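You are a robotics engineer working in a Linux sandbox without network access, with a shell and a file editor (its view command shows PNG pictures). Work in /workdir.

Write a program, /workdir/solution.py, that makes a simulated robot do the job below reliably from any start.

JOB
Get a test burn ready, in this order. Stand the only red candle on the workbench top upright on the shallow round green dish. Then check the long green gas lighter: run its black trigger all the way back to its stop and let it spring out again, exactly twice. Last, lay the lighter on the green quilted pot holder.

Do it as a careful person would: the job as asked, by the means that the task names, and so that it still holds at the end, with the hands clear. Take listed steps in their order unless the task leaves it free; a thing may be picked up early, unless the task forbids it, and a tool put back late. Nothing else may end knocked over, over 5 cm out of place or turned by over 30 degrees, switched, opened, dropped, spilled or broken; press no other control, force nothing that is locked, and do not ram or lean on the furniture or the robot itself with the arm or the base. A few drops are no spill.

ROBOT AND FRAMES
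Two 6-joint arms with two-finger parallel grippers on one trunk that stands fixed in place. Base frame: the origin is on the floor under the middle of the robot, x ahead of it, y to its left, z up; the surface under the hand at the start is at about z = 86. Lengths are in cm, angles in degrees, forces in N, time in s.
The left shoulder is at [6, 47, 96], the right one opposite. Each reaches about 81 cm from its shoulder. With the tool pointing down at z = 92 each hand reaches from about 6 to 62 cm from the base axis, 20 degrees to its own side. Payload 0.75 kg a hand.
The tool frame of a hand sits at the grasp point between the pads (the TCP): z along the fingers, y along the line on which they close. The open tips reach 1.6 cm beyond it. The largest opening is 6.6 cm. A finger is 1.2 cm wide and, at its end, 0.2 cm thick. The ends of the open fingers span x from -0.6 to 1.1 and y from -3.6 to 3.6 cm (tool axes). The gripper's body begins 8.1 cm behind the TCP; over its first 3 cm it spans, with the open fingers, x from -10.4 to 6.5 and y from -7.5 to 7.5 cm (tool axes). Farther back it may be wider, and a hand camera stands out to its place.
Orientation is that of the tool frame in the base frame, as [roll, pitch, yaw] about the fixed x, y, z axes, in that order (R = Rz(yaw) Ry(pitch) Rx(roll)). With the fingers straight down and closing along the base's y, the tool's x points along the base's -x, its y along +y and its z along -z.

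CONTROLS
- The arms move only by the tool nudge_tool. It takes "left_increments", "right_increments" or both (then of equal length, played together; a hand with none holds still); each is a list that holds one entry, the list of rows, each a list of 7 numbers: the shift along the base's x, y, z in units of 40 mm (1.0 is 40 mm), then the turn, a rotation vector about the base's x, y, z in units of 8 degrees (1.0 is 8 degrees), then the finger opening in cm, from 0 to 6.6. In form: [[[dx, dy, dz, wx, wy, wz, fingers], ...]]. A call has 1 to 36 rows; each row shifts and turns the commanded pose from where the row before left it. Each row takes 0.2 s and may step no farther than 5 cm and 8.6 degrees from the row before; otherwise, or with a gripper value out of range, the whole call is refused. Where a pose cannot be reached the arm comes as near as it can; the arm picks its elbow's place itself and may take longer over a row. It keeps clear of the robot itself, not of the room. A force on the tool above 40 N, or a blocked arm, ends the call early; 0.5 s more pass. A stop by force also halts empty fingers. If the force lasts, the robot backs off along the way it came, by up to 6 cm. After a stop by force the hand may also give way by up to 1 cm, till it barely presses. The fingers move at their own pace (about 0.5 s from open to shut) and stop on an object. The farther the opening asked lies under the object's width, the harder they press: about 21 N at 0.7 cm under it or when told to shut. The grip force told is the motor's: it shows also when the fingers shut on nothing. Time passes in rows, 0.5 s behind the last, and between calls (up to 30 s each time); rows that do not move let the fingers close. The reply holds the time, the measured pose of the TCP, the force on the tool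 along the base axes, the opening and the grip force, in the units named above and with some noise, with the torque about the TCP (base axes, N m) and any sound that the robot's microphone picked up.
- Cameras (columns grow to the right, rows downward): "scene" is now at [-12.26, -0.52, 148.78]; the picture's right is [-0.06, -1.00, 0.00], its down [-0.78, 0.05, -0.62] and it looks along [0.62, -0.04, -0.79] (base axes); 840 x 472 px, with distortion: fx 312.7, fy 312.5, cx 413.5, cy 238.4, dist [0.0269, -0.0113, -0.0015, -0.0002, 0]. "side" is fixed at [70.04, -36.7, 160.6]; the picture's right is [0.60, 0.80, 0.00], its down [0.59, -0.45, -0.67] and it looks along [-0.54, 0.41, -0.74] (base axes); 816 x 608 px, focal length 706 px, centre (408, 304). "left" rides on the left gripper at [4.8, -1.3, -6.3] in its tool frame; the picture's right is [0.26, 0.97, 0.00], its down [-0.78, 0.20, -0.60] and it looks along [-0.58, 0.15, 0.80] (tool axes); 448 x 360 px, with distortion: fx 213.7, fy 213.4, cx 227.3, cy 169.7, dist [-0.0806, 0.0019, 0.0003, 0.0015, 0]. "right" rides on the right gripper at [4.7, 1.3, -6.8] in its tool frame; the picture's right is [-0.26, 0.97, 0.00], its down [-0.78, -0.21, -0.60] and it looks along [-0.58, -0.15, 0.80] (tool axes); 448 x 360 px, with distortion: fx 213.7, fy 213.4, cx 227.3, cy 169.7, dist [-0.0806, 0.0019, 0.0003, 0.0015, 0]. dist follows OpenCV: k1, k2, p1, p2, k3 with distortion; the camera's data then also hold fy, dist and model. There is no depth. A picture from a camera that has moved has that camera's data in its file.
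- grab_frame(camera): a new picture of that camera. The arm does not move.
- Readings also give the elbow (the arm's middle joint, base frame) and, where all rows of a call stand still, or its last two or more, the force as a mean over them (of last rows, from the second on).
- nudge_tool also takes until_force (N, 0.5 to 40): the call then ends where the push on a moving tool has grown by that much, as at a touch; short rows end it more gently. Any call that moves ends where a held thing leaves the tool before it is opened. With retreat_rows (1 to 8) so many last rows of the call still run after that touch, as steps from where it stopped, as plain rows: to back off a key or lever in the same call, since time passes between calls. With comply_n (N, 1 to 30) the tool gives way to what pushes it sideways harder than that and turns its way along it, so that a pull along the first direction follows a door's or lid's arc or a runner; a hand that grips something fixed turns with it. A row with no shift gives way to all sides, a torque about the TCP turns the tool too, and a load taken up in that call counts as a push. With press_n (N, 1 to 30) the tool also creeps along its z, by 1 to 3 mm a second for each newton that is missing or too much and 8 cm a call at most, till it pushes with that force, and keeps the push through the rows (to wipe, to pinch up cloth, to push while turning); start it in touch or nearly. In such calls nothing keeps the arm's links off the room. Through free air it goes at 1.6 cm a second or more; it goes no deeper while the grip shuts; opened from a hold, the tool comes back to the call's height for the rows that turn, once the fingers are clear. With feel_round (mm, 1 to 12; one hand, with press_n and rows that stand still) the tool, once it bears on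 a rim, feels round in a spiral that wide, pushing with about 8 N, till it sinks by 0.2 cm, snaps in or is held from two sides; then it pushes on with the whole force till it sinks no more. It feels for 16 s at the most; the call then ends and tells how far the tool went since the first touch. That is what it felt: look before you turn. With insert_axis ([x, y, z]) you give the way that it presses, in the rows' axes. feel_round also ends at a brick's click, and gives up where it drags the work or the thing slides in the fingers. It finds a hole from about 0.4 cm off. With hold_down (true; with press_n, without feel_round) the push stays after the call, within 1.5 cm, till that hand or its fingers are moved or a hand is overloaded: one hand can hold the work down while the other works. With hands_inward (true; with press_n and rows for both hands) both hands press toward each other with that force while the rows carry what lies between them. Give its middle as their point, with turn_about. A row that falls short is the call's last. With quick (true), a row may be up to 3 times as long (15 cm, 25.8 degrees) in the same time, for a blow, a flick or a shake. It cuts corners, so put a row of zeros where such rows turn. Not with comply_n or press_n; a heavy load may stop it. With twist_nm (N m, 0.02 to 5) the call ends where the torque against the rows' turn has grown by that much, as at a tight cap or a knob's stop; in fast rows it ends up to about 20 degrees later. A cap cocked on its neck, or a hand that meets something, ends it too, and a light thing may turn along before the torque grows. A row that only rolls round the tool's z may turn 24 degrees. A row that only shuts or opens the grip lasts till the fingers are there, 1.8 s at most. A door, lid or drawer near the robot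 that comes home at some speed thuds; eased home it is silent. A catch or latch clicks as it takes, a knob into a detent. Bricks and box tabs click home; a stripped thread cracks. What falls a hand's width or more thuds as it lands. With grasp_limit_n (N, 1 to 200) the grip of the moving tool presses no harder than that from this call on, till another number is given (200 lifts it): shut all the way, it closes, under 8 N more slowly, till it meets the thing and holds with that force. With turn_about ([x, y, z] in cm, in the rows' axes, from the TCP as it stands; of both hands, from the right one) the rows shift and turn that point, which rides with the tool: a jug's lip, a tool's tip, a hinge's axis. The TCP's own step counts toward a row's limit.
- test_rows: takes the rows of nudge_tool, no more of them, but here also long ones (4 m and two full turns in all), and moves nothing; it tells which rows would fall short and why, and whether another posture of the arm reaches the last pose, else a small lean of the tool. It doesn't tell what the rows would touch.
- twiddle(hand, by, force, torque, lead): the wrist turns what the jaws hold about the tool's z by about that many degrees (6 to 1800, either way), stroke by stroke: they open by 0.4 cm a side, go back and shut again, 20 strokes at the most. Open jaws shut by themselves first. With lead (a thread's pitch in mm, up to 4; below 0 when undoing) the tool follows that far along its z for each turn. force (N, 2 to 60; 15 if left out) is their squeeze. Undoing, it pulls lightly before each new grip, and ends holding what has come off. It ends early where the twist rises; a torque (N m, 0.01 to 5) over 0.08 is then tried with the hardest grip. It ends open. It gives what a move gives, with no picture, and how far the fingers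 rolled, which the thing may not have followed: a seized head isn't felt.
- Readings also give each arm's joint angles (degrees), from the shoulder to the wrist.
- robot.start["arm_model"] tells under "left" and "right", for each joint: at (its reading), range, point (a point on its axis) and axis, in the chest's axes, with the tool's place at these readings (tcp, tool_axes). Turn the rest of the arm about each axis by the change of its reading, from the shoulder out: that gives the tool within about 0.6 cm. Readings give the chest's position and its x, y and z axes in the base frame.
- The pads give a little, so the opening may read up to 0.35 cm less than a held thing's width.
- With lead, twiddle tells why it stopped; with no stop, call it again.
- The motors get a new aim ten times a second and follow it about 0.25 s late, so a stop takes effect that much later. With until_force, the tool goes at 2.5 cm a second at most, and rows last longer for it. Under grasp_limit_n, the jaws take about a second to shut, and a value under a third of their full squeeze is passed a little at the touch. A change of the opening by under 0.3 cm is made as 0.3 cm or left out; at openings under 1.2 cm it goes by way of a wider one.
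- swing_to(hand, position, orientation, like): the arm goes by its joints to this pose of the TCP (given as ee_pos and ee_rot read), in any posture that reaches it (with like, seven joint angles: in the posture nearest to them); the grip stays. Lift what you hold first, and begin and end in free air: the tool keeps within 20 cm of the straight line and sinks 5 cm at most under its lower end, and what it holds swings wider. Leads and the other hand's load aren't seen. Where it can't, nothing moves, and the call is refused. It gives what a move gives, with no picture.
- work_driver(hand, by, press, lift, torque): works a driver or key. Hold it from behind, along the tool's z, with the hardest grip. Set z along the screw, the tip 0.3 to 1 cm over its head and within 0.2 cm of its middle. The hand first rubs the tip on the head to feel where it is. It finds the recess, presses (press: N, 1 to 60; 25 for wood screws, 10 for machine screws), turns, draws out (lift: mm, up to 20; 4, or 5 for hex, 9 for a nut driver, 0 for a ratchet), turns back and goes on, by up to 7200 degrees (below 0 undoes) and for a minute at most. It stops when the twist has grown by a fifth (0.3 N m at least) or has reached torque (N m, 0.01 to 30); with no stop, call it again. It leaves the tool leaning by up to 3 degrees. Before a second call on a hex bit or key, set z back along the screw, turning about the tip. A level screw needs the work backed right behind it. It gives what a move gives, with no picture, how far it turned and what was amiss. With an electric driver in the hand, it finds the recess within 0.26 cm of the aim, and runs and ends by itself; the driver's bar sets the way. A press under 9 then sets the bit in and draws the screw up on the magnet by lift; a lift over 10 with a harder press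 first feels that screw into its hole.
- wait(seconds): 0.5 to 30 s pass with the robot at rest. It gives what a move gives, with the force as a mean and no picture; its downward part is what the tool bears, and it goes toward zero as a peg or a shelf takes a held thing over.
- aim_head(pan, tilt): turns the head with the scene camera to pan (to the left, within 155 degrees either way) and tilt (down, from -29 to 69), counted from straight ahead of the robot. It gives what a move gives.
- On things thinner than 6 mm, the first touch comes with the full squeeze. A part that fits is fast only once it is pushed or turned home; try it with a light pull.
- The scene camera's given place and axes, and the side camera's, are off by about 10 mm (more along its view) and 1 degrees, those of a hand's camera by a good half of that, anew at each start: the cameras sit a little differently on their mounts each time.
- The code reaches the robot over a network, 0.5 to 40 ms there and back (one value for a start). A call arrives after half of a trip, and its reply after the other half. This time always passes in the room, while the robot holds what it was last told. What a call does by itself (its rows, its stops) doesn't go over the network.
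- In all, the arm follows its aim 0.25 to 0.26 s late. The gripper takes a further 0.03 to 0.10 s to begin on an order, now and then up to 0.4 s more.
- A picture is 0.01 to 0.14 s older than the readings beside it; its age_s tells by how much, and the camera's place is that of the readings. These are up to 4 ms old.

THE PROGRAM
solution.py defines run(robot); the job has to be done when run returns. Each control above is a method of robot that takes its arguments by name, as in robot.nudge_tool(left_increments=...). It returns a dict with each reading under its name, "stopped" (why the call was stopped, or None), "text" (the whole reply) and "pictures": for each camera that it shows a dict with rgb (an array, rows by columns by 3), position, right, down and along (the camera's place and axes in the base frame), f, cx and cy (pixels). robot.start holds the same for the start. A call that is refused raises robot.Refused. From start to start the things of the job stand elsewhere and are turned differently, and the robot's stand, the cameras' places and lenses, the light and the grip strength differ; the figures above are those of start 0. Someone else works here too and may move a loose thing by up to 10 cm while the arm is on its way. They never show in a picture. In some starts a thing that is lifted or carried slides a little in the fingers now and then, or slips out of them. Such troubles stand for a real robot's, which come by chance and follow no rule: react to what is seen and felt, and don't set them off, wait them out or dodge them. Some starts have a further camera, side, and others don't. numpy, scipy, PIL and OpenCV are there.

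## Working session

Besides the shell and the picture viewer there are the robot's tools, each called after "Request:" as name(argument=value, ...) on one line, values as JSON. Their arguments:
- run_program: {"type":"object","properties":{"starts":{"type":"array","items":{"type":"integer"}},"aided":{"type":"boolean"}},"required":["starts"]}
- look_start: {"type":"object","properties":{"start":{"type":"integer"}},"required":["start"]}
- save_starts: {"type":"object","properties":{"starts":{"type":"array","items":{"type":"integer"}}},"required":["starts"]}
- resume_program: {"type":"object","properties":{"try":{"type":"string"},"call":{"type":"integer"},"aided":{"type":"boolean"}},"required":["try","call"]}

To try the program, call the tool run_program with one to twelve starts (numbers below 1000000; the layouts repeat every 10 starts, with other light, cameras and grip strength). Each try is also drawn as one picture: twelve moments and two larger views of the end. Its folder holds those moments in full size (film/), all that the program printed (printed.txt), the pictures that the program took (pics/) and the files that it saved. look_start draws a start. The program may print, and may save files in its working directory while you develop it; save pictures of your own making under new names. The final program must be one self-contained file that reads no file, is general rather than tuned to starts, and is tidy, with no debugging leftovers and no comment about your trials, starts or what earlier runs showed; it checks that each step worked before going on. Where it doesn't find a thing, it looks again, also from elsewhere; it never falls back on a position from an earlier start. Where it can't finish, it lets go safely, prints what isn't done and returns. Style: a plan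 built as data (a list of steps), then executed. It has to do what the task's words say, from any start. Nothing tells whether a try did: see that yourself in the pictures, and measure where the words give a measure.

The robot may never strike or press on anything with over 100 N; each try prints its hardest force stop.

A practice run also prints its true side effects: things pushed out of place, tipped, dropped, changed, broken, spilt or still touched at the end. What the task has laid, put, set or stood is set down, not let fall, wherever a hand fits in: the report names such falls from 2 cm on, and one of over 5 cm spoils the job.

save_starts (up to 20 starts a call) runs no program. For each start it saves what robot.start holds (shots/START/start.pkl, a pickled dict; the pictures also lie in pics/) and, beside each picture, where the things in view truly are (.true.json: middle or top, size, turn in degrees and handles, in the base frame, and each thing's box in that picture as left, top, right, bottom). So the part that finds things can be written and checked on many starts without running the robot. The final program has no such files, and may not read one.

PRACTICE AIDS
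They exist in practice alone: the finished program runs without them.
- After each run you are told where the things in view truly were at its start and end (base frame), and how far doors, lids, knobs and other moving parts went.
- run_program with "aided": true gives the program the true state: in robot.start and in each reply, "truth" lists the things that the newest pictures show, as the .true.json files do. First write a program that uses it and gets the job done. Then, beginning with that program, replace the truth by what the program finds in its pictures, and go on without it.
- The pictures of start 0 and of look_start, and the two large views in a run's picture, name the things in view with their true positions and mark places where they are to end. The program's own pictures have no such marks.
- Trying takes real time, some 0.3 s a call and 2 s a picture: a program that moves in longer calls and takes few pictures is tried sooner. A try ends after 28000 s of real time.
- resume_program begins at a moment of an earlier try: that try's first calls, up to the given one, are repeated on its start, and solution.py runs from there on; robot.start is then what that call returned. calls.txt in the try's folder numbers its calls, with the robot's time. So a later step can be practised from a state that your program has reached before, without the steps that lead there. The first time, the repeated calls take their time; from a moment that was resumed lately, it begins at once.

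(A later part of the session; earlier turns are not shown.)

View /workdir/v/a.png

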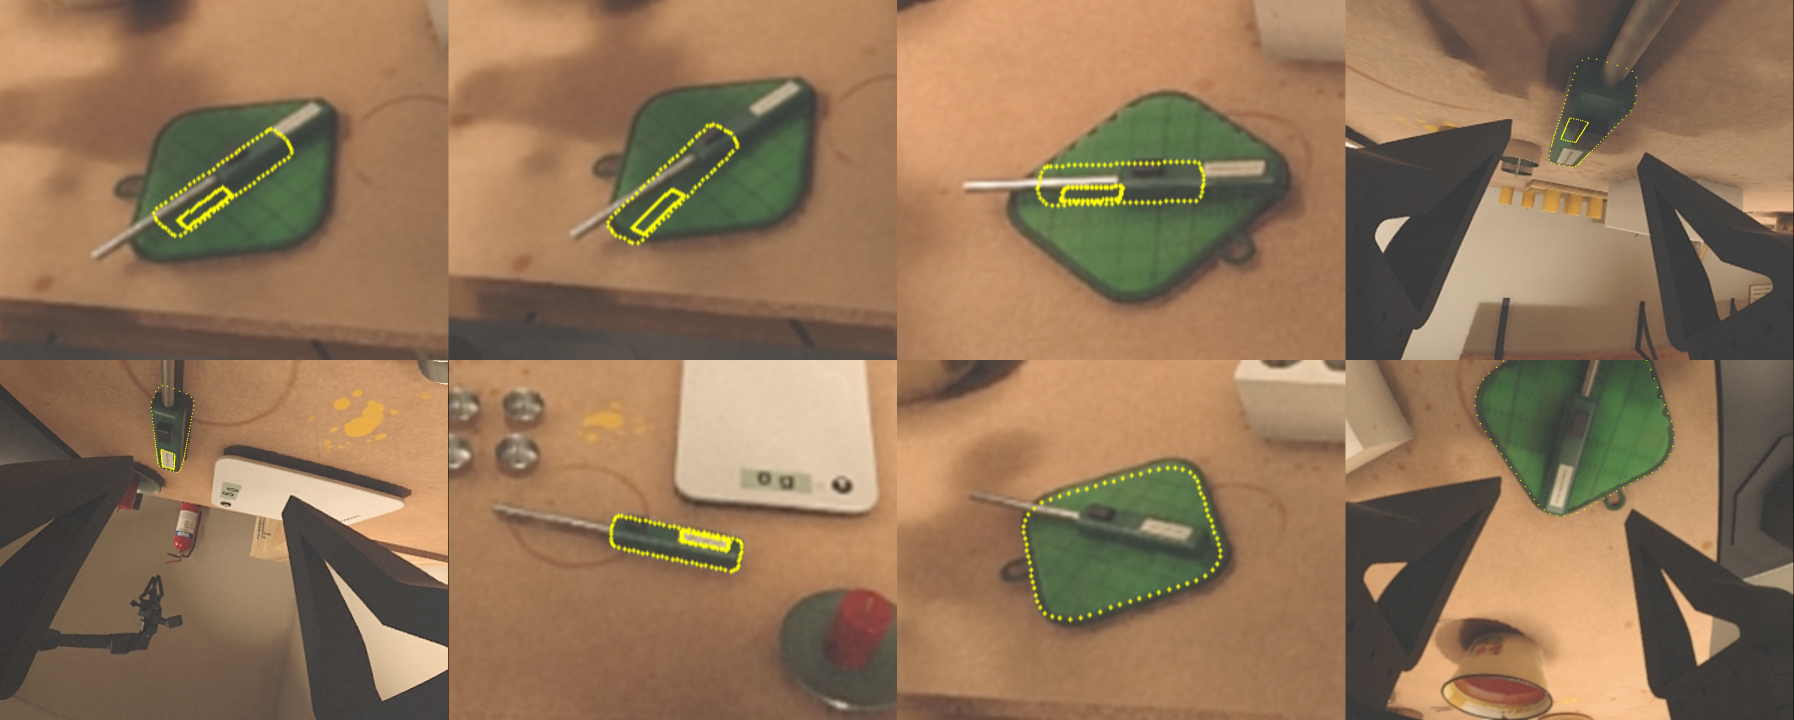

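```bash
cd /workdir && ls && wc -l p1_vision.py p2_motion.py && cat p1_vision.py
```

```text
an1.py
an2.py
build.sh
dep.py
dev.py
dims.py
ed.py
explore2.py
fingerba.py
fingers.pkl
geo.py
mont.py
p1_vision.py
p2_motion.py
pics
rep.py
runs
shim.py
shots
show.py
solution.py
start0
t1.py
t2.py
t3.py
t4.py
t5.py
t6.py
v
  433 p1_vision.py
  628 p2_motion.py
 1061 total
"""Get a test burn ready: candle on the dish, lighter clicked twice, lighter on the pot holder.

The head camera finds the things roughly. The hand cameras, calibrated against their own
fingers, then give each thing's place relative to the fingertips by fitting its outline.
Lengths are in cm, angles in degrees, forces in N.
"""
from collections import namedtuple

import cv2
import numpy as np
from scipy.optimize import least_squares
from scipy.spatial.transform import Rotation

# ---------------------------------------------------------------- geometry

UP = np.array([0.0, 0.0, 1.0])
BENCH_Z = 86.0
WORK_AREA = ((12.0, 75.0), (-55.0, 65.0))


def rot(vector):
    """Rotation matrix of a rotation vector."""
    return cv2.Rodrigues(np.radians(np.asarray(vector, float)))[0]


def rotvec(matrix):
    return Rotation.from_matrix(matrix).as_rotvec(degrees=True)


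def norm(vector):
    return float(np.linalg.norm(vector))


def flat(vector):
    return np.array([vector[0], vector[1], 0.0])


def direction(angle):
    return np.array([np.cos(np.radians(angle)), np.sin(np.radians(angle)), 0.0])


def angle_of(vector):
    return float(np.degrees(np.arctan2(vector[1], vector[0])))


def angle_between(first, second):
    return float(np.degrees(np.arctan2(norm(np.cross(first, second)), first @ second)))


def wrap(angle, period=360.0):
    return (angle + period / 2) % period - period / 2


def ramp(values, zero, one):
    return np.clip((values - zero) / (one - zero), 0.0, 1.0)


def grid(*axes):
    return np.stack(np.meshgrid(*axes, indexing="ij"), -1).reshape(-1, len(axes)).astype(float)


def ring(radius, z, count=48):
    return np.array([radius * direction(a) + z * UP for a in np.arange(count) * 360 / count])


def rounded(corners, radius, heights=(-90, -60, -30, 0, 30, 60, 90)):
    """Points on the hull of balls round the given corners."""
    ball = np.vstack([ring(radius * direction(h)[0], radius * direction(h)[1], 24) for h in heights])
    return (corners[:, None] + ball).reshape(-1, 3)


def in_work_area(point):
    return all(low < value < high for value, (low, high) in zip(point, WORK_AREA))


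# ---------------------------------------------------------------- the things

# A shape is a list of convex parts, each a cloud of surface points and the name of its colour.
# The candle's wick points along its z; the lighter's barrel points along its x.
CANDLE_RADIUS, CANDLE_HALF = 1.9, 2.6
CANDLE = [(np.vstack([ring(CANDLE_RADIUS, -CANDLE_HALF), ring(CANDLE_RADIUS, CANDLE_HALF)]), "red")]
DISH_RADIUS, DISH_FLOOR = 5.5, 0.5
DISH = [(np.vstack([ring(DISH_RADIUS, 1.25), ring(DISH_RADIUS - 0.1, 1.5), ring(3.3, 0.0)]), "olive")]
HOLDER_HALF, HOLDER_TOP = 7.4, 1.1
HOLDER = [(rounded(grid([-4.3, 4.3], [-4.3, 4.3], [0.2, 0.7]), HOLDER_HALF - 4.3, [0]), "green or dark")]
LIGHTER = [(rounded(grid([-4.95, 4.95], [-0.7, 0.7], [-0.43, 0.43]), 0.57), "dull"),
           (grid([-4.4, -0.32], [-0.62, 0.62], [1.0]), "bright")]
TRIGGER_TOP = np.array([3.33, 0.0, 1.8])
TRIGGER_TRAVEL = 0.5

# A hand camera's sighting is exact relative to that hand's pose as it is read.
Sighting = namedtuple("Sighting", "position axes quality")


# ---------------------------------------------------------------- pictures

def sample(image, pixels):
    """Image values at an array (..., 2) of pixels; zero outside the image."""
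    maps = np.atleast_2d(pixels[..., 0]), np.atleast_2d(pixels[..., 1])
    values = cv2.remap(image, *(m.astype(np.float32) for m in maps), cv2.INTER_LINEAR)
    return values.reshape(pixels.shape[:-1] + image.shape[2:])


class Picture:
    """A camera frame with its pose, and soft masks of the colours that matter."""

    def __init__(self, data):
        self.lens = np.array([[data["f"], 0, data["cx"]],
                              [0, data.get("fy", data["f"]), data["cy"]], [0, 0, 1]], float)
        self.distortion = np.array(data.get("dist", np.zeros(5)), float)
        self.position = np.array(data["position"], float)
        self.axes = rot(rotvec(np.array([data["right"], data["down"], data["along"]]).T))
        self.pivot = None
        self.rgb = cv2.GaussianBlur(np.asarray(data["rgb"], np.float32), (0, 0), 0.9)
        self.clear = np.zeros(self.rgb.shape[:2], np.float32)
        self.clear[3:-3, 3:-3] = 1
        self.masks = self._colour_masks()

    def _colour_masks(self):
        pixels = cv2.blur(self.rgb, (9, 9))[::3, ::3].reshape(-1, 3)
        black = pixels[pixels.sum(1) <= np.percentile(pixels.sum(1), 1)].mean(0)
        r, g, b = np.maximum(self.rgb - black + 2, 0.5).transpose(2, 0, 1)
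        value, chroma = np.maximum(r, g), np.hypot(g - b, r - g)
        saturation = chroma / (value + 3)
        hue = wrap(np.degrees(np.arctan2(g - b, r - g)) - 90) + 90
        green = ramp(chroma, 2, 5) * ramp(hue, 90, 110) * ramp(hue, 190, 175)
        vivid = green * ramp(saturation, 0.68, 0.8) * ramp(hue, 140, 132)
        return {
            "red": ramp(chroma, 4, 8) * ramp(hue, 24, 14) * ramp(hue, -35, -20) * ramp(saturation, 0.3, 0.45),
            "olive": ramp(chroma, 2, 5) * ramp(hue, 52, 64) * ramp(hue, 120, 105) * ramp(saturation, 0.7, 0.55)
            * ramp(value, 110, 80),
            "green": green,
            "vivid": vivid,
            "green or dark": np.maximum(green, ramp(r / g, 1.2, 1.0)),
            "bright": 2 * np.log(value + 8),
            "dull": -2 * np.log(value + 8) - 2 * vivid,
        }

    def pixels_of(self, local):
        """Pixels of points given in the camera's own frame."""
        x, y = np.moveaxis(local[..., :2] / np.maximum(local[..., 2:], 0.5), -1, 0)
        k1, k2, p1, p2, k3 = self.distortion
        r2 = np.minimum(x * x + y * y, 3.0)
        scale = 1 + r2 * (k1 + r2 * (k2 + r2 * k3)) + 2 * (p1 * y + p2 * x)
        return np.stack([x * scale + p2 * r2, y * scale + p1 * r2], -1) \
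            * np.diag(self.lens)[:2] + self.lens[:2, 2]

    def project(self, points):
        return self.pixels_of((points - self.position) @ self.axes)

    def on_plane(self, pixels, z):
        """Where the pixels' rays meet a level plane; far off for rays that do not."""
        ideal = cv2.undistortPoints(np.asarray(pixels, float).reshape(-1, 1, 2), self.lens, self.distortion)
        rays = np.c_[ideal[:, 0], np.ones(len(ideal))] @ self.axes.T
        return self.position + rays * (self.position[2] - z) / np.maximum(-rays[:, 2:], 0.01)

    def blobs(self, colour, least=25):
        """Pixel lists of the patches of a colour, largest first."""
        mask = (self.masks[colour] * self.clear > 0.5).astype(np.uint8)
        mask = cv2.morphologyEx(mask, cv2.MORPH_OPEN, np.ones((4, 4), np.uint8))
        _, labels, stats, _ = cv2.connectedComponentsWithStats(mask)
        areas = stats[1:, cv2.CC_STAT_AREA]
        return [np.argwhere(labels == i + 1)[:, ::-1] for i in np.argsort(-areas)[:8] if areas[i] >= least]

    def hide(self, pixels, margin=3):
        """Leave the hull of these pixels out of all fitting."""
        hull = cv2.convexHull(np.clip(pixels, -2000, 2000).astype(np.int32))
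        cv2.fillConvexPoly(self.clear, hull, 0)
        cv2.polylines(self.clear, [hull], True, 0, 2 * margin)

    def hide_shape(self, shape, sighting):
        self.hide(self.project(sighting.position + shape[0][0] @ sighting.axes.T), 2)

    def mean(self, values, pixels):
        """Mean of those values whose pixels are in clear view."""
        weights = sample(self.clear, pixels)
        return float((values * weights).sum() / max(weights.sum(), 3.0))

    def edges(self, pixels, normals, reach, colour=None):
        """Seek along each normal where a colour ends or, with none given, the sharpest change."""
        step, width = (1.0, 3) if colour else (0.25, 4)
        offsets = np.arange(-reach - (width - 0.5) * step, reach + width * step, step)
        lines = pixels[:, None] + offsets[:, None] * normals[:, None]
        sums = np.cumsum(sample(self.masks[colour] if colour else self.rgb, lines), 1) / width
        sums = np.concatenate([0 * sums[:, :1], sums], 1)
        drop = 2 * sums[:, width:-width] - sums[:, :-2 * width] - sums[:, 2 * width:]
        strength = drop / 0.3 if colour else np.linalg.norm(drop, axis=2) / 2.5
        places = np.linspace(-reach, reach, strength.shape[1])
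        best = (strength * (1 - 0.25 * np.abs(places) / reach)).argmax(1)
        found = pixels + places[best, None] * normals
        good = (strength.max(1) > 1) & (np.abs(places[best]) < reach) & (sample(self.clear, found) > 0.9)
        return found, good


def unit_normals(pixels, further):
    tangents = further - pixels
    return tangents[:, ::-1] * [1, -1] / (np.linalg.norm(tangents, axis=1, keepdims=True) + 1e-9)


# ---------------------------------------------------------------- hand cameras

FINGERTIP = np.array([0.29, 0.0, 1.6])
KNUCKLE = grid([-3.0, 1.5], [0.5, 3.6], [-4.5, -2.3])


def finger_corners(opening, side, length=1.0):
    """The outline of one finger's end in the tool frame: outer edge, tip, inner edge."""
    outer, inner = np.array([0.775, 0.225, 1.6]), np.array([-0.19, -0.01, 1.6])
    corners = np.array([outer + length * np.array([0.536, 1.079, -2.6]), outer, [0.775, -0.01, 1.6],
                        inner, inner + length * np.array([-1.607, 0.441, -4.5])])
    return (corners + [0, opening / 2, 0]) * [1, side, 1]


def calibrate_mount(picture, place, axes, opening):
    """Refine a hand camera's pose in the tool frame from its view of the open fingers.

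    Returns the place, the axes and the share of the fingers' outline that agrees.
    """
    points, ahead = [], []
    for side in (-1, 1):
        corners = finger_corners(opening, side)
        for first, count in ((0, 14), (2, 6), (3, 18)):
            span = corners[first + 1] - corners[first]
            line = corners[first] + np.linspace(0.15, norm(span) - 0.15, count)[:, None] * span / norm(span)
            points.append(line)
            ahead.append(line - 0.01 * side * span)
    points, ahead = np.vstack(points), np.vstack(ahead)

    def seen(x, which):
        return picture.pixels_of(((which - place) @ axes - x[:3]) @ rot(x[3:]))

    normals = unit_normals(seen(np.zeros(6), points), seen(np.zeros(6), ahead))
    shifts = grid(np.arange(-2, 2, 0.13), np.arange(-2, 2, 0.13), np.arange(-3, 3, 0.3))
    trial = picture.pixels_of((points - place) @ axes - shifts[:, None])
    light = np.log(np.exp(picture.masks["bright"] / 2) + 17)
    contrast = np.clip(sample(light, trial + 4 * normals) - sample(light, trial - 4 * normals), -0.7, 0.7)
    x = np.r_[shifts[contrast.sum(1).argmax()], 0, 0, 0]
    for reach in (6, 3, 2):
        normals = unit_normals(seen(x, points), seen(x, ahead))
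        found, good = picture.edges(seen(x, points), normals, reach)

        def misses(x):
            return ((seen(x, points) - found) * normals).sum(1)

        x = least_squares(lambda x: np.r_[misses(x)[good] / 0.5, x / [0.6, 0.6, 1, 0.5, 0.5, 0.5]],
                          x, loss="soft_l1", f_scale=2).x
    return place + axes @ x[:3], axes @ rot(x[3:]), float(np.mean(good & (np.abs(misses(x)) < 1)))


# ---------------------------------------------------------------- finding things

def outline(cloud, pixels, count):
    """Evenly spread points on a convex part's outline, and points just further along it."""
    hull = cv2.convexHull(pixels.astype(np.float32), returnPoints=False)[:, 0]
    corners = cloud[np.r_[hull, hull[0]]]
    walked = np.r_[0, np.cumsum(np.linalg.norm(np.diff(corners, axis=0), axis=1))]
    stops = (np.arange(count) + 0.5) * walked[-1] / count
    return [np.stack([np.interp(stops + more, walked, c) for c in corners.T], 1) for more in (0, 0.02)]


def fit_shape(picture, shape, position, axes, free_tilt=3.0):
    """Fit a shape's outline: its place and yaw, and for a hand camera the error of the hand's tilt."""
    if picture.pivot is None:
        pivot, spread, reaches = position, np.array([5, 5, 0.02, 20, 0.1, 0.1]), (8, 4, 2, 1.5)
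    else:
        pivot, spread, reaches = picture.pivot, np.array([5, 5, 0.6, 20, free_tilt, free_tilt]), (20, 12, 6, 3, 2)

    def posed(x):
        tilt = rot((x[4], x[5], 0))
        return pivot + tilt @ (position + x[:3] - pivot), tilt @ rot(UP * x[3]) @ axes

    def placed(x, points):
        origin, turned = posed(x)
        return origin + points @ turned.T

    def seen(x, points):
        return picture.project(placed(x, points))

    def undistorted(x, points):
        local = (placed(x, points) - picture.position) @ picture.axes
        return 1000 * local[:, :2] / np.maximum(local[:, 2:], 0.5)

    x = np.zeros(6)
    for reach in reaches:
        rough = reach > 3
        parts = []
        for (cloud, colour), count in zip(shape, (90, 36) if axes[2, 2] > 0.7 else (90,)):
            points, ahead = outline(cloud, undistorted(x, cloud), count)
            normals = unit_normals(seen(x, points), seen(x, ahead))
            parts.append((points, normals,
                          *picture.edges(seen(x, points), normals, reach, colour if rough else None)))
        points, normals, found, good = (np.concatenate(column) for column in zip(*parts))
        if good.sum() < 12:
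            return Sighting(position, axes, 0.0)
        noise = reach / 3 if rough else 0.8

        def misses(x):
            return ((seen(x, points) - found) * normals).sum(1)

        def costs(x):
            scaled = misses(x)[good] / noise
            return np.r_[0.6 * np.sign(scaled) * np.sqrt(np.log1p(scaled ** 2)), x / spread]

        x = least_squares(costs, x, x_scale=[1, 1, 1, 5, 5, 5], max_nfev=15).x
    in_view = sample(picture.clear, seen(x, points)) > 0.9
    quality = (good & (np.abs(misses(x)) < 1.2)).sum() / max(in_view.sum(), 0.5 * len(points))
    return Sighting(*posed(x), float(quality))


class TopView:
    """A picture laid out on a level plane over the work area."""

    CELL = 0.3

    def __init__(self, picture, z):
        xs, ys = (np.arange(low, high, self.CELL) for low, high in WORK_AREA)
        self.places = grid(xs, ys, [z]).reshape(len(xs), len(ys), 3)
        pixels = picture.project(self.places)
        in_front = (self.places - picture.position) @ picture.axes[:, 2] > 2
        self.clear = sample(picture.clear, pixels) * in_front
        self.masks = {name: sample(mask, pixels) for name, mask in picture.masks.items()}

    def morph(self, image, operation, width):
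        size = 2 * round(width / self.CELL / 2) + 1
        return cv2.morphologyEx(image, operation, cv2.getStructuringElement(cv2.MORPH_ELLIPSE, (size, size)))

    def dark_green_bars(self):
        """Narrow greenish things that are darker than their ground, with labels and glare filled in."""
        filled = self.morph(self.masks["dull"] - 12 * (1 - self.clear), cv2.MORPH_CLOSE, 2.4)
        narrow = ramp(self.morph(filled, cv2.MORPH_TOPHAT, 6.0), 0.4, 1.6) * (1 - self.masks["vivid"])
        return narrow * self.morph(self.masks["green"] + self.masks["olive"], cv2.MORPH_CLOSE, 2.4).clip(0, 1)

    def matches(self, mask, half, corner, yaws, count):
        """Likely places on the bench, and yaws, of a rounded rectangle in a mask."""
        shown = mask * self.clear
        span = np.arange(-38, 39) * self.CELL
        scores = []
        for yaw in yaws:
            beyond = np.abs(grid(span, span, [0]) @ rot(UP * yaw))[:, :2] - half + corner
            gap = (np.linalg.norm(np.maximum(beyond, 0), axis=1) - corner).reshape(len(span), -1)
            terms = ((1.25 * shown - 0.25 * self.clear, gap < 0), (-shown, (gap > 0.5) & (gap < 2)))
            scores.append(sum(cv2.filter2D(image, -1, zone / zone.sum(), borderType=cv2.BORDER_CONSTANT)
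                              for image, zone in terms))
        scores, found = np.array(scores), []
        while len(found) < count and scores.max() > 0.15:
            k, i, j = np.unravel_index(scores.argmax(), scores.shape)
            found.append((flat(self.places[i, j]) + BENCH_Z * UP, rot(UP * yaws[k])))
            scores[:, np.linalg.norm(self.places - self.places[i, j], axis=2) < 3] = 0
        return found


def best_of(sightings, least):
    return max((s for s in sightings if s.quality >= least), key=lambda s: s.quality, default=None)


def rod_contrast(picture, sighting, axis, along, aside):
    """How clearly a thin rod shows against what lies on both sides of it."""
    line = sighting.position + np.outer(along, axis)
    across = np.cross(axis, sighting.position - picture.position)
    left, middle, right = (picture.project(line + k * aside * across / norm(across)) for k in (-1, 0, 1))
    light = np.log(picture.rgb + 10)
    differences = [np.linalg.norm(sample(light, middle) - sample(light, side), axis=1) for side in (left, right)]
    return picture.mean(np.minimum(*differences), middle)


def label_contrast(picture, lighter):
    """How much brighter the label's place is than the rim beside it and than the trigger's place."""
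    def pixels(xs, y, z):
        return picture.project(lighter.position + grid(xs, [y], [z]) @ lighter.axes.T)

    along = np.linspace(-4.0, -0.7, 12)
    label = pixels(along, 0.3, 1.0)
    others = [pixels(along, -1.0, 0.9), pixels(along, 1.0, 0.9), pixels(4.5 + along / 2, 0, 1.8),
              pixels(0 * along - 5.0, 0.3, 1.0)]
    light = picture.masks["bright"]
    return picture.mean(sample(light, label) - np.max([sample(light, p) for p in others], 0), label)


def find_dish(picture):
    view = TopView(picture, BENCH_Z + 1.3)
    poses = view.matches(view.masks["olive"], DISH_RADIUS, DISH_RADIUS, [0], 2)
    return best_of((fit_shape(picture, DISH, *pose) for pose in poses), 0.5)


def find_holder(picture):
    view = TopView(picture, BENCH_Z + 0.6)
    poses = view.matches(view.masks["green"], HOLDER_HALF, 3.0, range(0, 90, 10), 1)
    return best_of((fit_shape(picture, HOLDER, *pose) for pose in poses), 0.25)


def find_lighter(picture):
    """The lighter, label up or rolled over; its label or else its barrel tells the ends apart."""
    view = TopView(picture, BENCH_Z + 1.3)
    upright, rolled = [], []
    for place, axes in view.matches(view.dark_green_bars(), (5.6, 1.35), 0.5, range(0, 180, 6), 3):
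        beside = picture.project(place + grid([-3, 0, 3], [-3.5, 3.5], [1.0]) @ axes.T)
        height = 1.0 + HOLDER_TOP * ramp(picture.mean(sample(picture.masks["green"], beside), beside), 0.3, 0.7)
        place = picture.on_plane(picture.project(place + UP), BENCH_Z + height)[0]
        body = fit_shape(picture, LIGHTER[:1], place, axes)
        ends = [body, body._replace(axes=rot(UP * 180) @ body.axes)]
        body = max(ends, key=lambda end: label_contrast(picture, end))
        whole = fit_shape(picture, LIGHTER, body.position, body.axes)
        if label_contrast(picture, whole) > 0.4:
            if whole.quality > 0.85:
                return whole
            upright.append(whole)
        barrels = [rod_contrast(picture, end, end.axes[:, 0], np.linspace(6.2, 14, 20), 1.0) for end in ends]
        if max(barrels) > 0.1:
            axes = ends[np.argmax(barrels)].axes
            rolled += [fit_shape(picture, LIGHTER, place, axes @ rot((roll, 0, 0))) for roll in (90, 180)]
    return best_of(upright, 0.55) or best_of(rolled, 0.6)


def find_candle(picture):
    """The candle, standing or lying; a lying one has its z towards the wick."""
    standing, lying = [], []
    for blob in picture.blobs("red"):
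        middle = picture.on_plane(blob.mean(0), BENCH_Z + CANDLE_HALF)[0]
        hull = cv2.convexHull(picture.project(middle + CANDLE[0][0]).astype(np.float32))
        if not in_work_area(middle) or not 0.4 < len(blob) / cv2.contourArea(hull) < 1.8:
            continue
        standing.append(fit_shape(picture, CANDLE, middle, np.eye(3)))
        if standing[-1].quality < 0.9:
            middle = picture.on_plane(blob.mean(0), BENCH_Z + CANDLE_RADIUS)[0]
            lying += [fit_shape(picture, CANDLE, middle, rot(UP * yaw) @ rot((0, 90, 0)))
                      for yaw in range(0, 180, 30)]
    upright = best_of(standing, 0.5)
    fallen = best_of(lying, upright.quality + 0.1 if upright else 0.5)
    if fallen is None:
        return upright
    wick = CANDLE_HALF + np.linspace(0.3, 1.0, 8)
    ends = [fallen.axes, rot(UP * 180) @ fallen.axes]
    return fallen._replace(axes=max(ends, key=lambda axes: rod_contrast(picture, fallen, axes[:, 2], wick, 0.4)))
```

```bash
cd /workdir && cat p2_motion.py | head -420
```

```text
# ---------------------------------------------------------------- arms

OPEN = 6.6
STILL = (np.zeros(3), np.zeros(3))
HAND_LENGTH, ARM_LENGTH = 20.0, 60.6
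JOINT_STIFFNESS = np.array([43, 265, 1, 227, 10.4, 37.1, 10.4])  # N m per radian
PARKED = {"left": (30.0, 66.0, 106.0), "right": (30.0, -60.0, 106.0)}
TRAVEL_Z = 101.0


class Trouble(Exception):
    """Something did not go as meant; the step may be tried again."""


def orient(heading, lean=0.0, toward=None):
    """Tool axes with the camera facing `heading` and the fingers leaning from straight down."""
    toward = heading if toward is None else toward
    upright = np.array([-direction(heading), direction(heading + 90), -UP]).T
    return rot(np.cross(direction(toward), UP) * lean) @ upright


def heading_and_lean(axes):
    """Split tool axes into a heading and the rotation vector of their lean."""
    swing = np.cross(-UP, axes[:, 2])
    lean = swing / max(norm(swing), 1e-9) * angle_between(-UP, axes[:, 2])
    return angle_of(-(rot(-lean) @ axes)[:, 0]), lean


class Arm:
    """One arm with its gripper and camera."""

    def __init__(self, robot, readings, side):
        self.robot, self.readings, self.side = robot, readings, side
        self.model = {key: np.array(value) for key, value in robot.start["arm_model"][side].items()}
        self.shoulder = robot.start["chest position"] + self.model["point"][1]
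        self.opening = OPEN
        self.mount, self.mount_quality = None, -1.0
        self.parked, self.holding = False, False

    def read(self, name):
        return np.array(self.readings[f"{self.side}_{name}"], float)

    def pose(self):
        return self.read("ee_pos"), Rotation.from_euler("xyz", self.read("ee_rot"), degrees=True).as_matrix()

    def point(self, local):
        position, axes = self.pose()
        return position + axes @ local

    def bearing(self, point):
        return angle_of(point - self.shoulder)

    def roll(self, point, axes):
        return wrap(heading_and_lean(axes)[0] - self.bearing(point - HAND_LENGTH * axes[:, 2]))

    def strain(self, position, axes, easy_reach=52.5):
        """How awkward a tool pose is; infinite where the arm cannot work."""
        wrist = position - HAND_LENGTH * axes[:, 2] - self.shoulder
        reach, roll = norm(wrist), abs(self.roll(position, axes))
        if reach > ARM_LENGTH - 3 or roll > 160:
            return np.inf
        slope = np.arcsin(wrist[2] / reach) - np.arccos(reach / ARM_LENGTH)
        bend = angle_between(direction(angle_of(wrist)) * np.cos(slope) + UP * np.sin(slope), axes[:, 2])
        excess = np.array([(reach - easy_reach) / 1.3, (18 - norm(flat(wrist))) / 2, (roll - 135) / 6,
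                           (25 - bend) / 5, (bend - 105) / 5])
        return np.inf if bend > 122 else float((np.maximum(excess, 0) ** 2).sum())

    def give(self, force):
        """Shift and turn of the commanded pose that make the fingertip push with a force."""
        turned, offset, axes, points = np.eye(3), np.zeros(3), [], []
        changes = self.read("joint angles") - self.model["at"]
        for axis, point, change in zip(self.model["axis"], self.model["point"], changes):
            axes.append(turned @ axis)
            points.append(turned @ point + offset)
            turned = turned @ rot(axis * change)
            offset = points[-1] - turned @ point
        tcp = turned @ self.model["tcp"] + offset
        tip = tcp + turned @ self.model["tool_axes"].T @ FINGERTIP
        bends = np.cross(axes, tip - points) / 100 @ force / JOINT_STIFFNESS
        return bends @ np.cross(axes, tcp - points), np.degrees(bends @ axes)

    def play(self, steps, **options):
        """Send (shift, turn) steps; returns why they were stopped, if they were."""
        rows = [[float(v) for v in (*shift / 4, *turn / 8, self.opening)] for shift, turn in steps]
        self.parked = False
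        for first in range(0, len(rows), 36):
            increments = {f"{self.side}_increments": [rows[first:first + 36]]}
            self.readings.update(self.robot.nudge_tool(**increments, **options))
            if self.holding and (self.read("opening") < 1 or "left the tool" in self.readings["text"]):
                self.holding = False
                if self.read("opening") > 0.12:  # a candle may be left hanging by its wick
                    self.set_down(1.5, 2.0)
                raise Trouble("it slipped out of the fingers")
            if self.readings["stopped"]:
                break
        return self.readings["stopped"]

    def steps_to(self, position, axes, pace):
        """Steps along a straight line, turning the way round that the wrist allows."""
        here, now = self.pose()
        (heading, lean), (end_heading, end_lean) = heading_and_lean(now), heading_and_lean(axes)
        roughly = self.roll(position, axes) - self.roll(here, now) + self.bearing(position) - self.bearing(here)
        turn = roughly + wrap(end_heading - heading - roughly)
        count = int(np.ceil(max(1, norm(position - here) / pace, (abs(turn) + norm(end_lean - lean)) / 7.5)))
        steps = []
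        for share in np.arange(1, count + 1) / count:
            then = rot(lean + share * (end_lean - lean)) @ orient(heading + share * turn)
            steps.append(((position - here) / count, rotvec(then @ now.T)))
            now = then
        return steps

    def move(self, target, axes=None, local=(0, 0, 0), pace=1.5, within=0.4):
        """Bring a point of the tool to a target, making up for what the soft joints lag."""
        axes = self.pose()[1] if axes is None else axes
        stops = 0
        for attempt in range(12):
            if attempt >= 2 and norm(rotvec(axes @ self.pose()[1].T)) < 5:
                axes = self.pose()[1]
            stops += bool(self.play(self.steps_to(target - axes @ local, axes, pace)))
            miss = norm(target - self.point(local))
            if stops > 2 or (miss < within and not self.readings["stopped"]):
                break
        if miss > within + 1:
            raise Trouble(f"the {self.side} hand could not get there")

    def grip(self, opening):
        self.opening = opening
        self.play([STILL])

    def carry(self, target, axes, local, within):
        """Move in short legs, so that the load keeps its height while the arm's sag changes."""
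        position, now = self.pose()
        steps = self.steps_to(target - axes @ local, axes, 1.5)
        for count, (shift, turn) in enumerate(steps[:-2]):
            position, now = position + shift, rot(turn) @ now
            if count % 6 == 2:
                self.move(position, now, within=2.5)
        self.move(target, axes, local, within=within)

    def rise(self):
        position = self.pose()[0]
        if position[2] < TRAVEL_Z - 3:
            inward = 0.4 * (TRAVEL_Z - position[2]) * ramp(norm(position - self.shoulder), 40, 55)
            self.move(flat(position) + TRAVEL_Z * UP - inward * direction(self.bearing(position)), within=3)

    def park(self):
        if not self.parked:
            self.rise()
            self.opening = OPEN
            self.move(np.array(PARKED[self.side]), orient(0), pace=3.5, within=4)
            self.parked = True
            if self.mount_quality < 0.8:
                self.picture()

    def set_down(self, gap, doubt):
        """Lower what is held, expected to land after `gap` give or take `doubt`, and ease off."""
        start = self.pose()[0]
        idle = 0.0
        for _ in range(int((gap + doubt + 6) / 0.3)):
            before = self.pose()[0]
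            if self.play([(0.5 * flat(start - before) - 0.3 * UP, np.zeros(3))]):
                return
            height = self.pose()[0][2]
            idle = idle + 0.3 if before[2] - height < 0.1 else 0.0
            left = gap - (start[2] - height)
            borne = self.read("ft_force")[2] > (15 if left < doubt else 26)
            if left < -doubt or (idle and borne) or idle > 3:
                break
        self.play([(min(idle + 0.3, 1.2) * UP, np.zeros(3))])

    def let_go(self):
        """Open the fingers a little and lift them off whatever stands between them."""
        self.holding = False
        if self.opening == 0:
            self.grip(min(OPEN, self.read("opening") + 2.4))
        position = self.pose()[0]
        if position[2] < TRAVEL_Z - 6:
            self.move(position + 4 * UP, pace=1, within=2)

    def picture(self):
        """A hand camera picture with the fingers hidden; open fingers also calibrate the mount."""
        picture = Picture(self.robot.grab_frame(camera=self.side)["pictures"][self.side])
        position, axes = self.pose()
        opening = float(self.read("opening"))
        if self.mount_quality < 0.8 and self.opening == OPEN:
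            *mount, quality = calibrate_mount(picture, (picture.position - position) @ axes,
                                              axes.T @ picture.axes, opening)
            if quality > self.mount_quality:
                self.mount, self.mount_quality = mount, quality
        picture.position, picture.axes = position + axes @ self.mount[0], axes @ self.mount[1]
        picture.pivot = position
        for side in (-1, 1):
            for part in (finger_corners(opening, side, 1.5), (KNUCKLE + [0, opening / 2, 0]) * [1, side, 1]):
                picture.hide(picture.project(position + part @ axes.T))
        return picture


# ---------------------------------------------------------------- ways to handle the things

# `hold` is where the thing's origin lies in the tool frame. `turn` and `shift` take the thing to
# its rest: `offset` from the middle of its support or, with none, on the bench for a new grip.
Grip = namedtuple("Grip", "cost arm axes hold turn shift offset", defaults=(None,) * 6)
NO_GRIP = Grip(np.inf)
CARRY_HEIGHT = 3.8


def tip_reach(axes):
    """How far the fingertips' lowest corner lies below their middle."""
    return 0.2 + 0.6 * norm(flat(axes[:, 2]))


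class Candle:
    name, shape, long_axis, widths, opening = "red candle", CANDLE, 2, (3.0, 4.4), OPEN
    support, support_top, may_be_off = "green dish", DISH_FLOOR, 1.8
    find, find_support = staticmethod(find_candle), staticmethod(find_dish)

    @staticmethod
    def grips(candle, arm):
        """(cost, tool axes, hold) of each way to take it."""
        if candle.axes[2, 2] > 0.7:
            for aside, lean in grid([-20, 0, 20], range(16, 49, 4)):
                axes = orient(arm.bearing(candle.position) + aside, lean)
                yield (aside / 20) ** 2 + (lean / 12) ** 2, axes, np.array([0.25, 0, 0.8]) - 1.2 * UP @ axes
        else:
            for half_turn, lean in grid([0, 180], [-38, -25, -12, 0, 12, 24, 36, 48]):
                yield (lean / 20) ** 2, orient(angle_of(candle.axes[:, 2]) + half_turn, lean), np.array([0.25, 0, 1.1])

    @staticmethod
    def rests(candle, dish):
        """(cost, turn, offset) of each way to put it on its support."""
        upright = np.eye(3) if candle.axes[2, 2] > 0.7 else rot(90 * np.cross(candle.axes[:, 2], UP))
        for yaw in range(-180, 180, 15):
            yield (yaw / 60) ** 2, rot(UP * yaw) @ upright, np.zeros(3)


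class Lighter:
    name, shape, long_axis, widths, opening = "lighter", LIGHTER, 0, (1.5, 3.2), 5.2
    support, support_top, may_be_off = "pot holder", HOLDER_TOP, 5.2
    find, find_support = staticmethod(find_lighter), staticmethod(find_holder)

    @staticmethod
    def grips(lighter, arm):
        """By the middle of the body, behind the trigger."""
        for half_turn, lean in grid([0, 180], range(-28, 41, 4)):
            axes = orient(angle_of(-lighter.axes[:, 0]) + half_turn, lean)
            yield half_turn / 180 + (lean / 12) ** 2, axes, FINGERTIP + (0.55 - tip_reach(axes)) * UP @ axes

    @staticmethod
    def rests(lighter, holder):
        """Best along a diagonal, with the barrel kept away from the things at the back."""
        for turn in range(-120, 121, 5):
            yaw = wrap(angle_of(lighter.axes[:, 0]) + turn)
            askew = abs(wrap(yaw - angle_of(holder.axes[:, 0]) - 45, 90))
            cost = (turn / 50) ** 2 + (askew / 15) ** 2 + (max(0, 75 - abs(yaw)) / 8) ** 2
            yield cost, rot(UP * turn), (askew / 30 - 3.3) * direction(yaw)


def cheapest(grips):
    return min(grips, key=lambda grip: grip.cost, default=NO_GRIP)


def resting_height(thing, axes):
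    return thing.shape[0][0][:, np.abs(axes[2]).argmax()].max()


def plan_carry(arms, thing, sighting, place, rests):
    """The easiest grip with which one hand takes a thing to one of the rests round a place."""
    grips = []
    for arm in arms:
        for cost, axes, hold in thing.grips(sighting, arm):
            start = sighting.position - axes @ hold
            cost += arm.strain(start, axes)
            for extra, turn, offset in rests if cost < np.inf else []:
                shift = flat(place + offset - sighting.position)
                end = sighting.position + shift + CARRY_HEIGHT * UP - turn @ axes @ hold
                rolled = arm.roll(end, turn @ axes) - arm.roll(start, axes)
                if abs(rolled) < 180:
                    total = cost + extra + arm.strain(end, turn @ axes, 50) + (rolled / 90) ** 2
                    grips.append(Grip(total, arm, axes, hold, turn, shift, offset))
    return cheapest(grips)


def plan_delivery(arms, thing, sighting, support):
    return plan_carry(arms, thing, sighting, support.position, list(thing.rests(sighting, support)))


def plan_relay(arms, thing, sighting, support, taken):
    """A grip that puts a thing on a free part of the bench, from where it can be delivered."""
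    onward = angle_of(support.position - sighting.position)
    standing = sighting.axes[2, thing.long_axis] > 0.7
    grips = []
    for far, aside, yaw in grid([4, 10, 16, 22], [-40, 0, 40], [0] if standing else range(-135, 136, 45)):
        turn = rot(UP * yaw)
        moved = sighting._replace(position=sighting.position + far * direction(onward + aside),
                                  axes=turn @ sighting.axes)
        covered = footprint(thing, moved)
        room = np.linalg.norm(covered[:, None, :2] - taken[:, :2], axis=2).min()
        backward = covered[:, 0].max() - max(footprint(thing, sighting)[:, 0].max(), support.position[0])
        forward = min(sighting.position[0], support.position[0]) - moved.position[0]
        if room > 4 and backward < 1 and forward < 1:
            first = plan_carry(arms, thing, sighting, moved.position, [((yaw / 60) ** 2, turn, np.zeros(3))])
            if first.cost < np.inf:
                second = plan_delivery(arms, thing, moved, support)
                cost = first.cost + 2 * second.cost + max(0, 10 - room) ** 2
                grips.append(first._replace(cost=cost, offset=None))
    return cheapest(grips)


def follow(picture, thing, last):
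    """A thing where it was last seen or, failing that, wherever it is now."""
    again = fit_shape(picture, thing.shape, last.position, last.axes)
    found = thing.find(picture) if again.quality < 0.78 else None
    return best_of([again, found or again], 0.55)


def footprint(thing, sighting):
    """Points along a thing's long axis."""
    stations = np.linspace(-5, 15, 9) if thing is Lighter else np.linspace(-2, 2, 3)
    return sighting.position + np.outer(stations, sighting.axes[:, thing.long_axis])


def plan_press(arms, lighter):
    """The easiest pose in which the fingers can shut above the trigger."""
    spot = lighter.axes[:, 0] * TRIGGER_TOP[0] + (TRIGGER_TOP[2] + 1.9) * UP
    grips = []
    for arm in arms:
        for half_turn, lean in grid([0, 180], range(0, 46, 3)):
            axes = orient(angle_of(-lighter.axes[:, 0]) + half_turn, lean, arm.bearing(lighter.position + spot))
            hold = FINGERTIP - spot @ axes
            cost = half_turn / 60 + (lean / 12) ** 2 + arm.strain(lighter.position - axes @ hold, axes, 50)
            grips.append(Grip(cost, arm, axes, hold))
    return cheapest(grips)


# ---------------------------------------------------------------- the work

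HEAD_VIEWS = ((5, 52), (-20, 56), (30, 56), (5, 38))
PRESS_FORCES = (4, 8, 12, 15, 18, 21, 24, 27, 30)
LOOKOUTS = (("right", (30, -22)), ("right", (30, 0)), ("left", (30, 12)), ("left", (30, 34)))


class Worker:
    """The robot's skills, and the checks of their results."""

    def __init__(self, robot):
        self.robot = robot
        self.readings = dict(robot.start)
        self.arms = [Arm(robot, self.readings, side) for side in ("left", "right")]
        self.head = None
        self.lighter = None
        self.strokes, self.short_strokes = 0, 0

    # Looking

    def park(self, but=None):
        for arm in self.arms:
            if arm is not but:
                arm.park()

    def head_picture(self, view=HEAD_VIEWS[0]):
        if view != self.head:
            self.readings.update(self.robot.aim_head(pan=view[0], tilt=view[1]))
            self.head = view
        return Picture(self.robot.grab_frame(camera="scene")["pictures"]["scene"])

    def views(self):
        """Pictures of the bench from one place after another."""
        self.park()
        for view in HEAD_VIEWS:
            yield self.head_picture(view)
        for side, place in LOOKOUTS:
            arm = next(arm for arm in self.arms if arm.side == side)
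            self.park(but=arm)
            arm.move(np.array([*place, TRAVEL_Z + 5]), orient(0), pace=3, within=3)
            yield arm.picture()

    def locate(self, find, name):
        for picture in self.views():
            sighting = find(picture)
            if sighting:
                return sighting
        raise Trouble(f"the {name} is nowhere to be seen")

    def taken_places(self, thing, support):
        """Points on the bench that a thing must not be put down on."""
        other = Lighter if thing is Candle else Candle
        sighting = other.find(next(self.views()))
        rim = support.position + np.vstack([ring(radius, 0, 12) for radius in (2, 6)])
        return np.vstack([rim, footprint(other, sighting)]) if sighting else rim

    def close_in(self, thing, sighting, plan, standoffs):
        """Go up to a thing look by look; plan anew whenever it is not as it was last seen."""
        for _ in range(6):
            grip = plan(sighting)
            if grip.cost == np.inf:
                raise Trouble(f"the {thing.name} is out of reach")
            arm, back = grip.arm, np.array([-0.2, 0, 1])
            self.park(but=arm)
            hover = sighting.position - grip.axes @ (grip.hold + standoffs[0] * back)
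            if norm(hover - arm.pose()[0]) > 12 or norm(rotvec(grip.axes @ arm.pose()[1].T)) > 20:
                arm.rise()
                arm.move(flat(hover) + max(hover[2], TRAVEL_Z - 2) * UP, grip.axes, pace=3, within=3)
            arm.opening = OPEN
            for standoff in standoffs:
                arm.move(sighting.position, grip.axes, grip.hold + standoff * back, within=0.2 + standoff / 10)
                picture = arm.picture()
                seen = thing.find(picture) if standoff == standoffs[0] else follow(picture, thing, sighting)
                if seen is None:
                    sighting = self.locate(thing.find, thing.name)
                    break
                was, now = sighting.axes[:, thing.long_axis], seen.axes[:, thing.long_axis]
                moved, sighting = norm(seen.position - sighting.position), seen
                if moved > 1 + 0.45 * standoff or angle_between(was, now) > 15:
                    break
                grip = grip._replace(axes=rot(UP * np.degrees(np.arcsin(np.cross(was, now)[2]))) @ grip.axes)
            else:
                return grip, sighting
        raise Trouble(f"the {thing.name} could not be made out from close by")
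```

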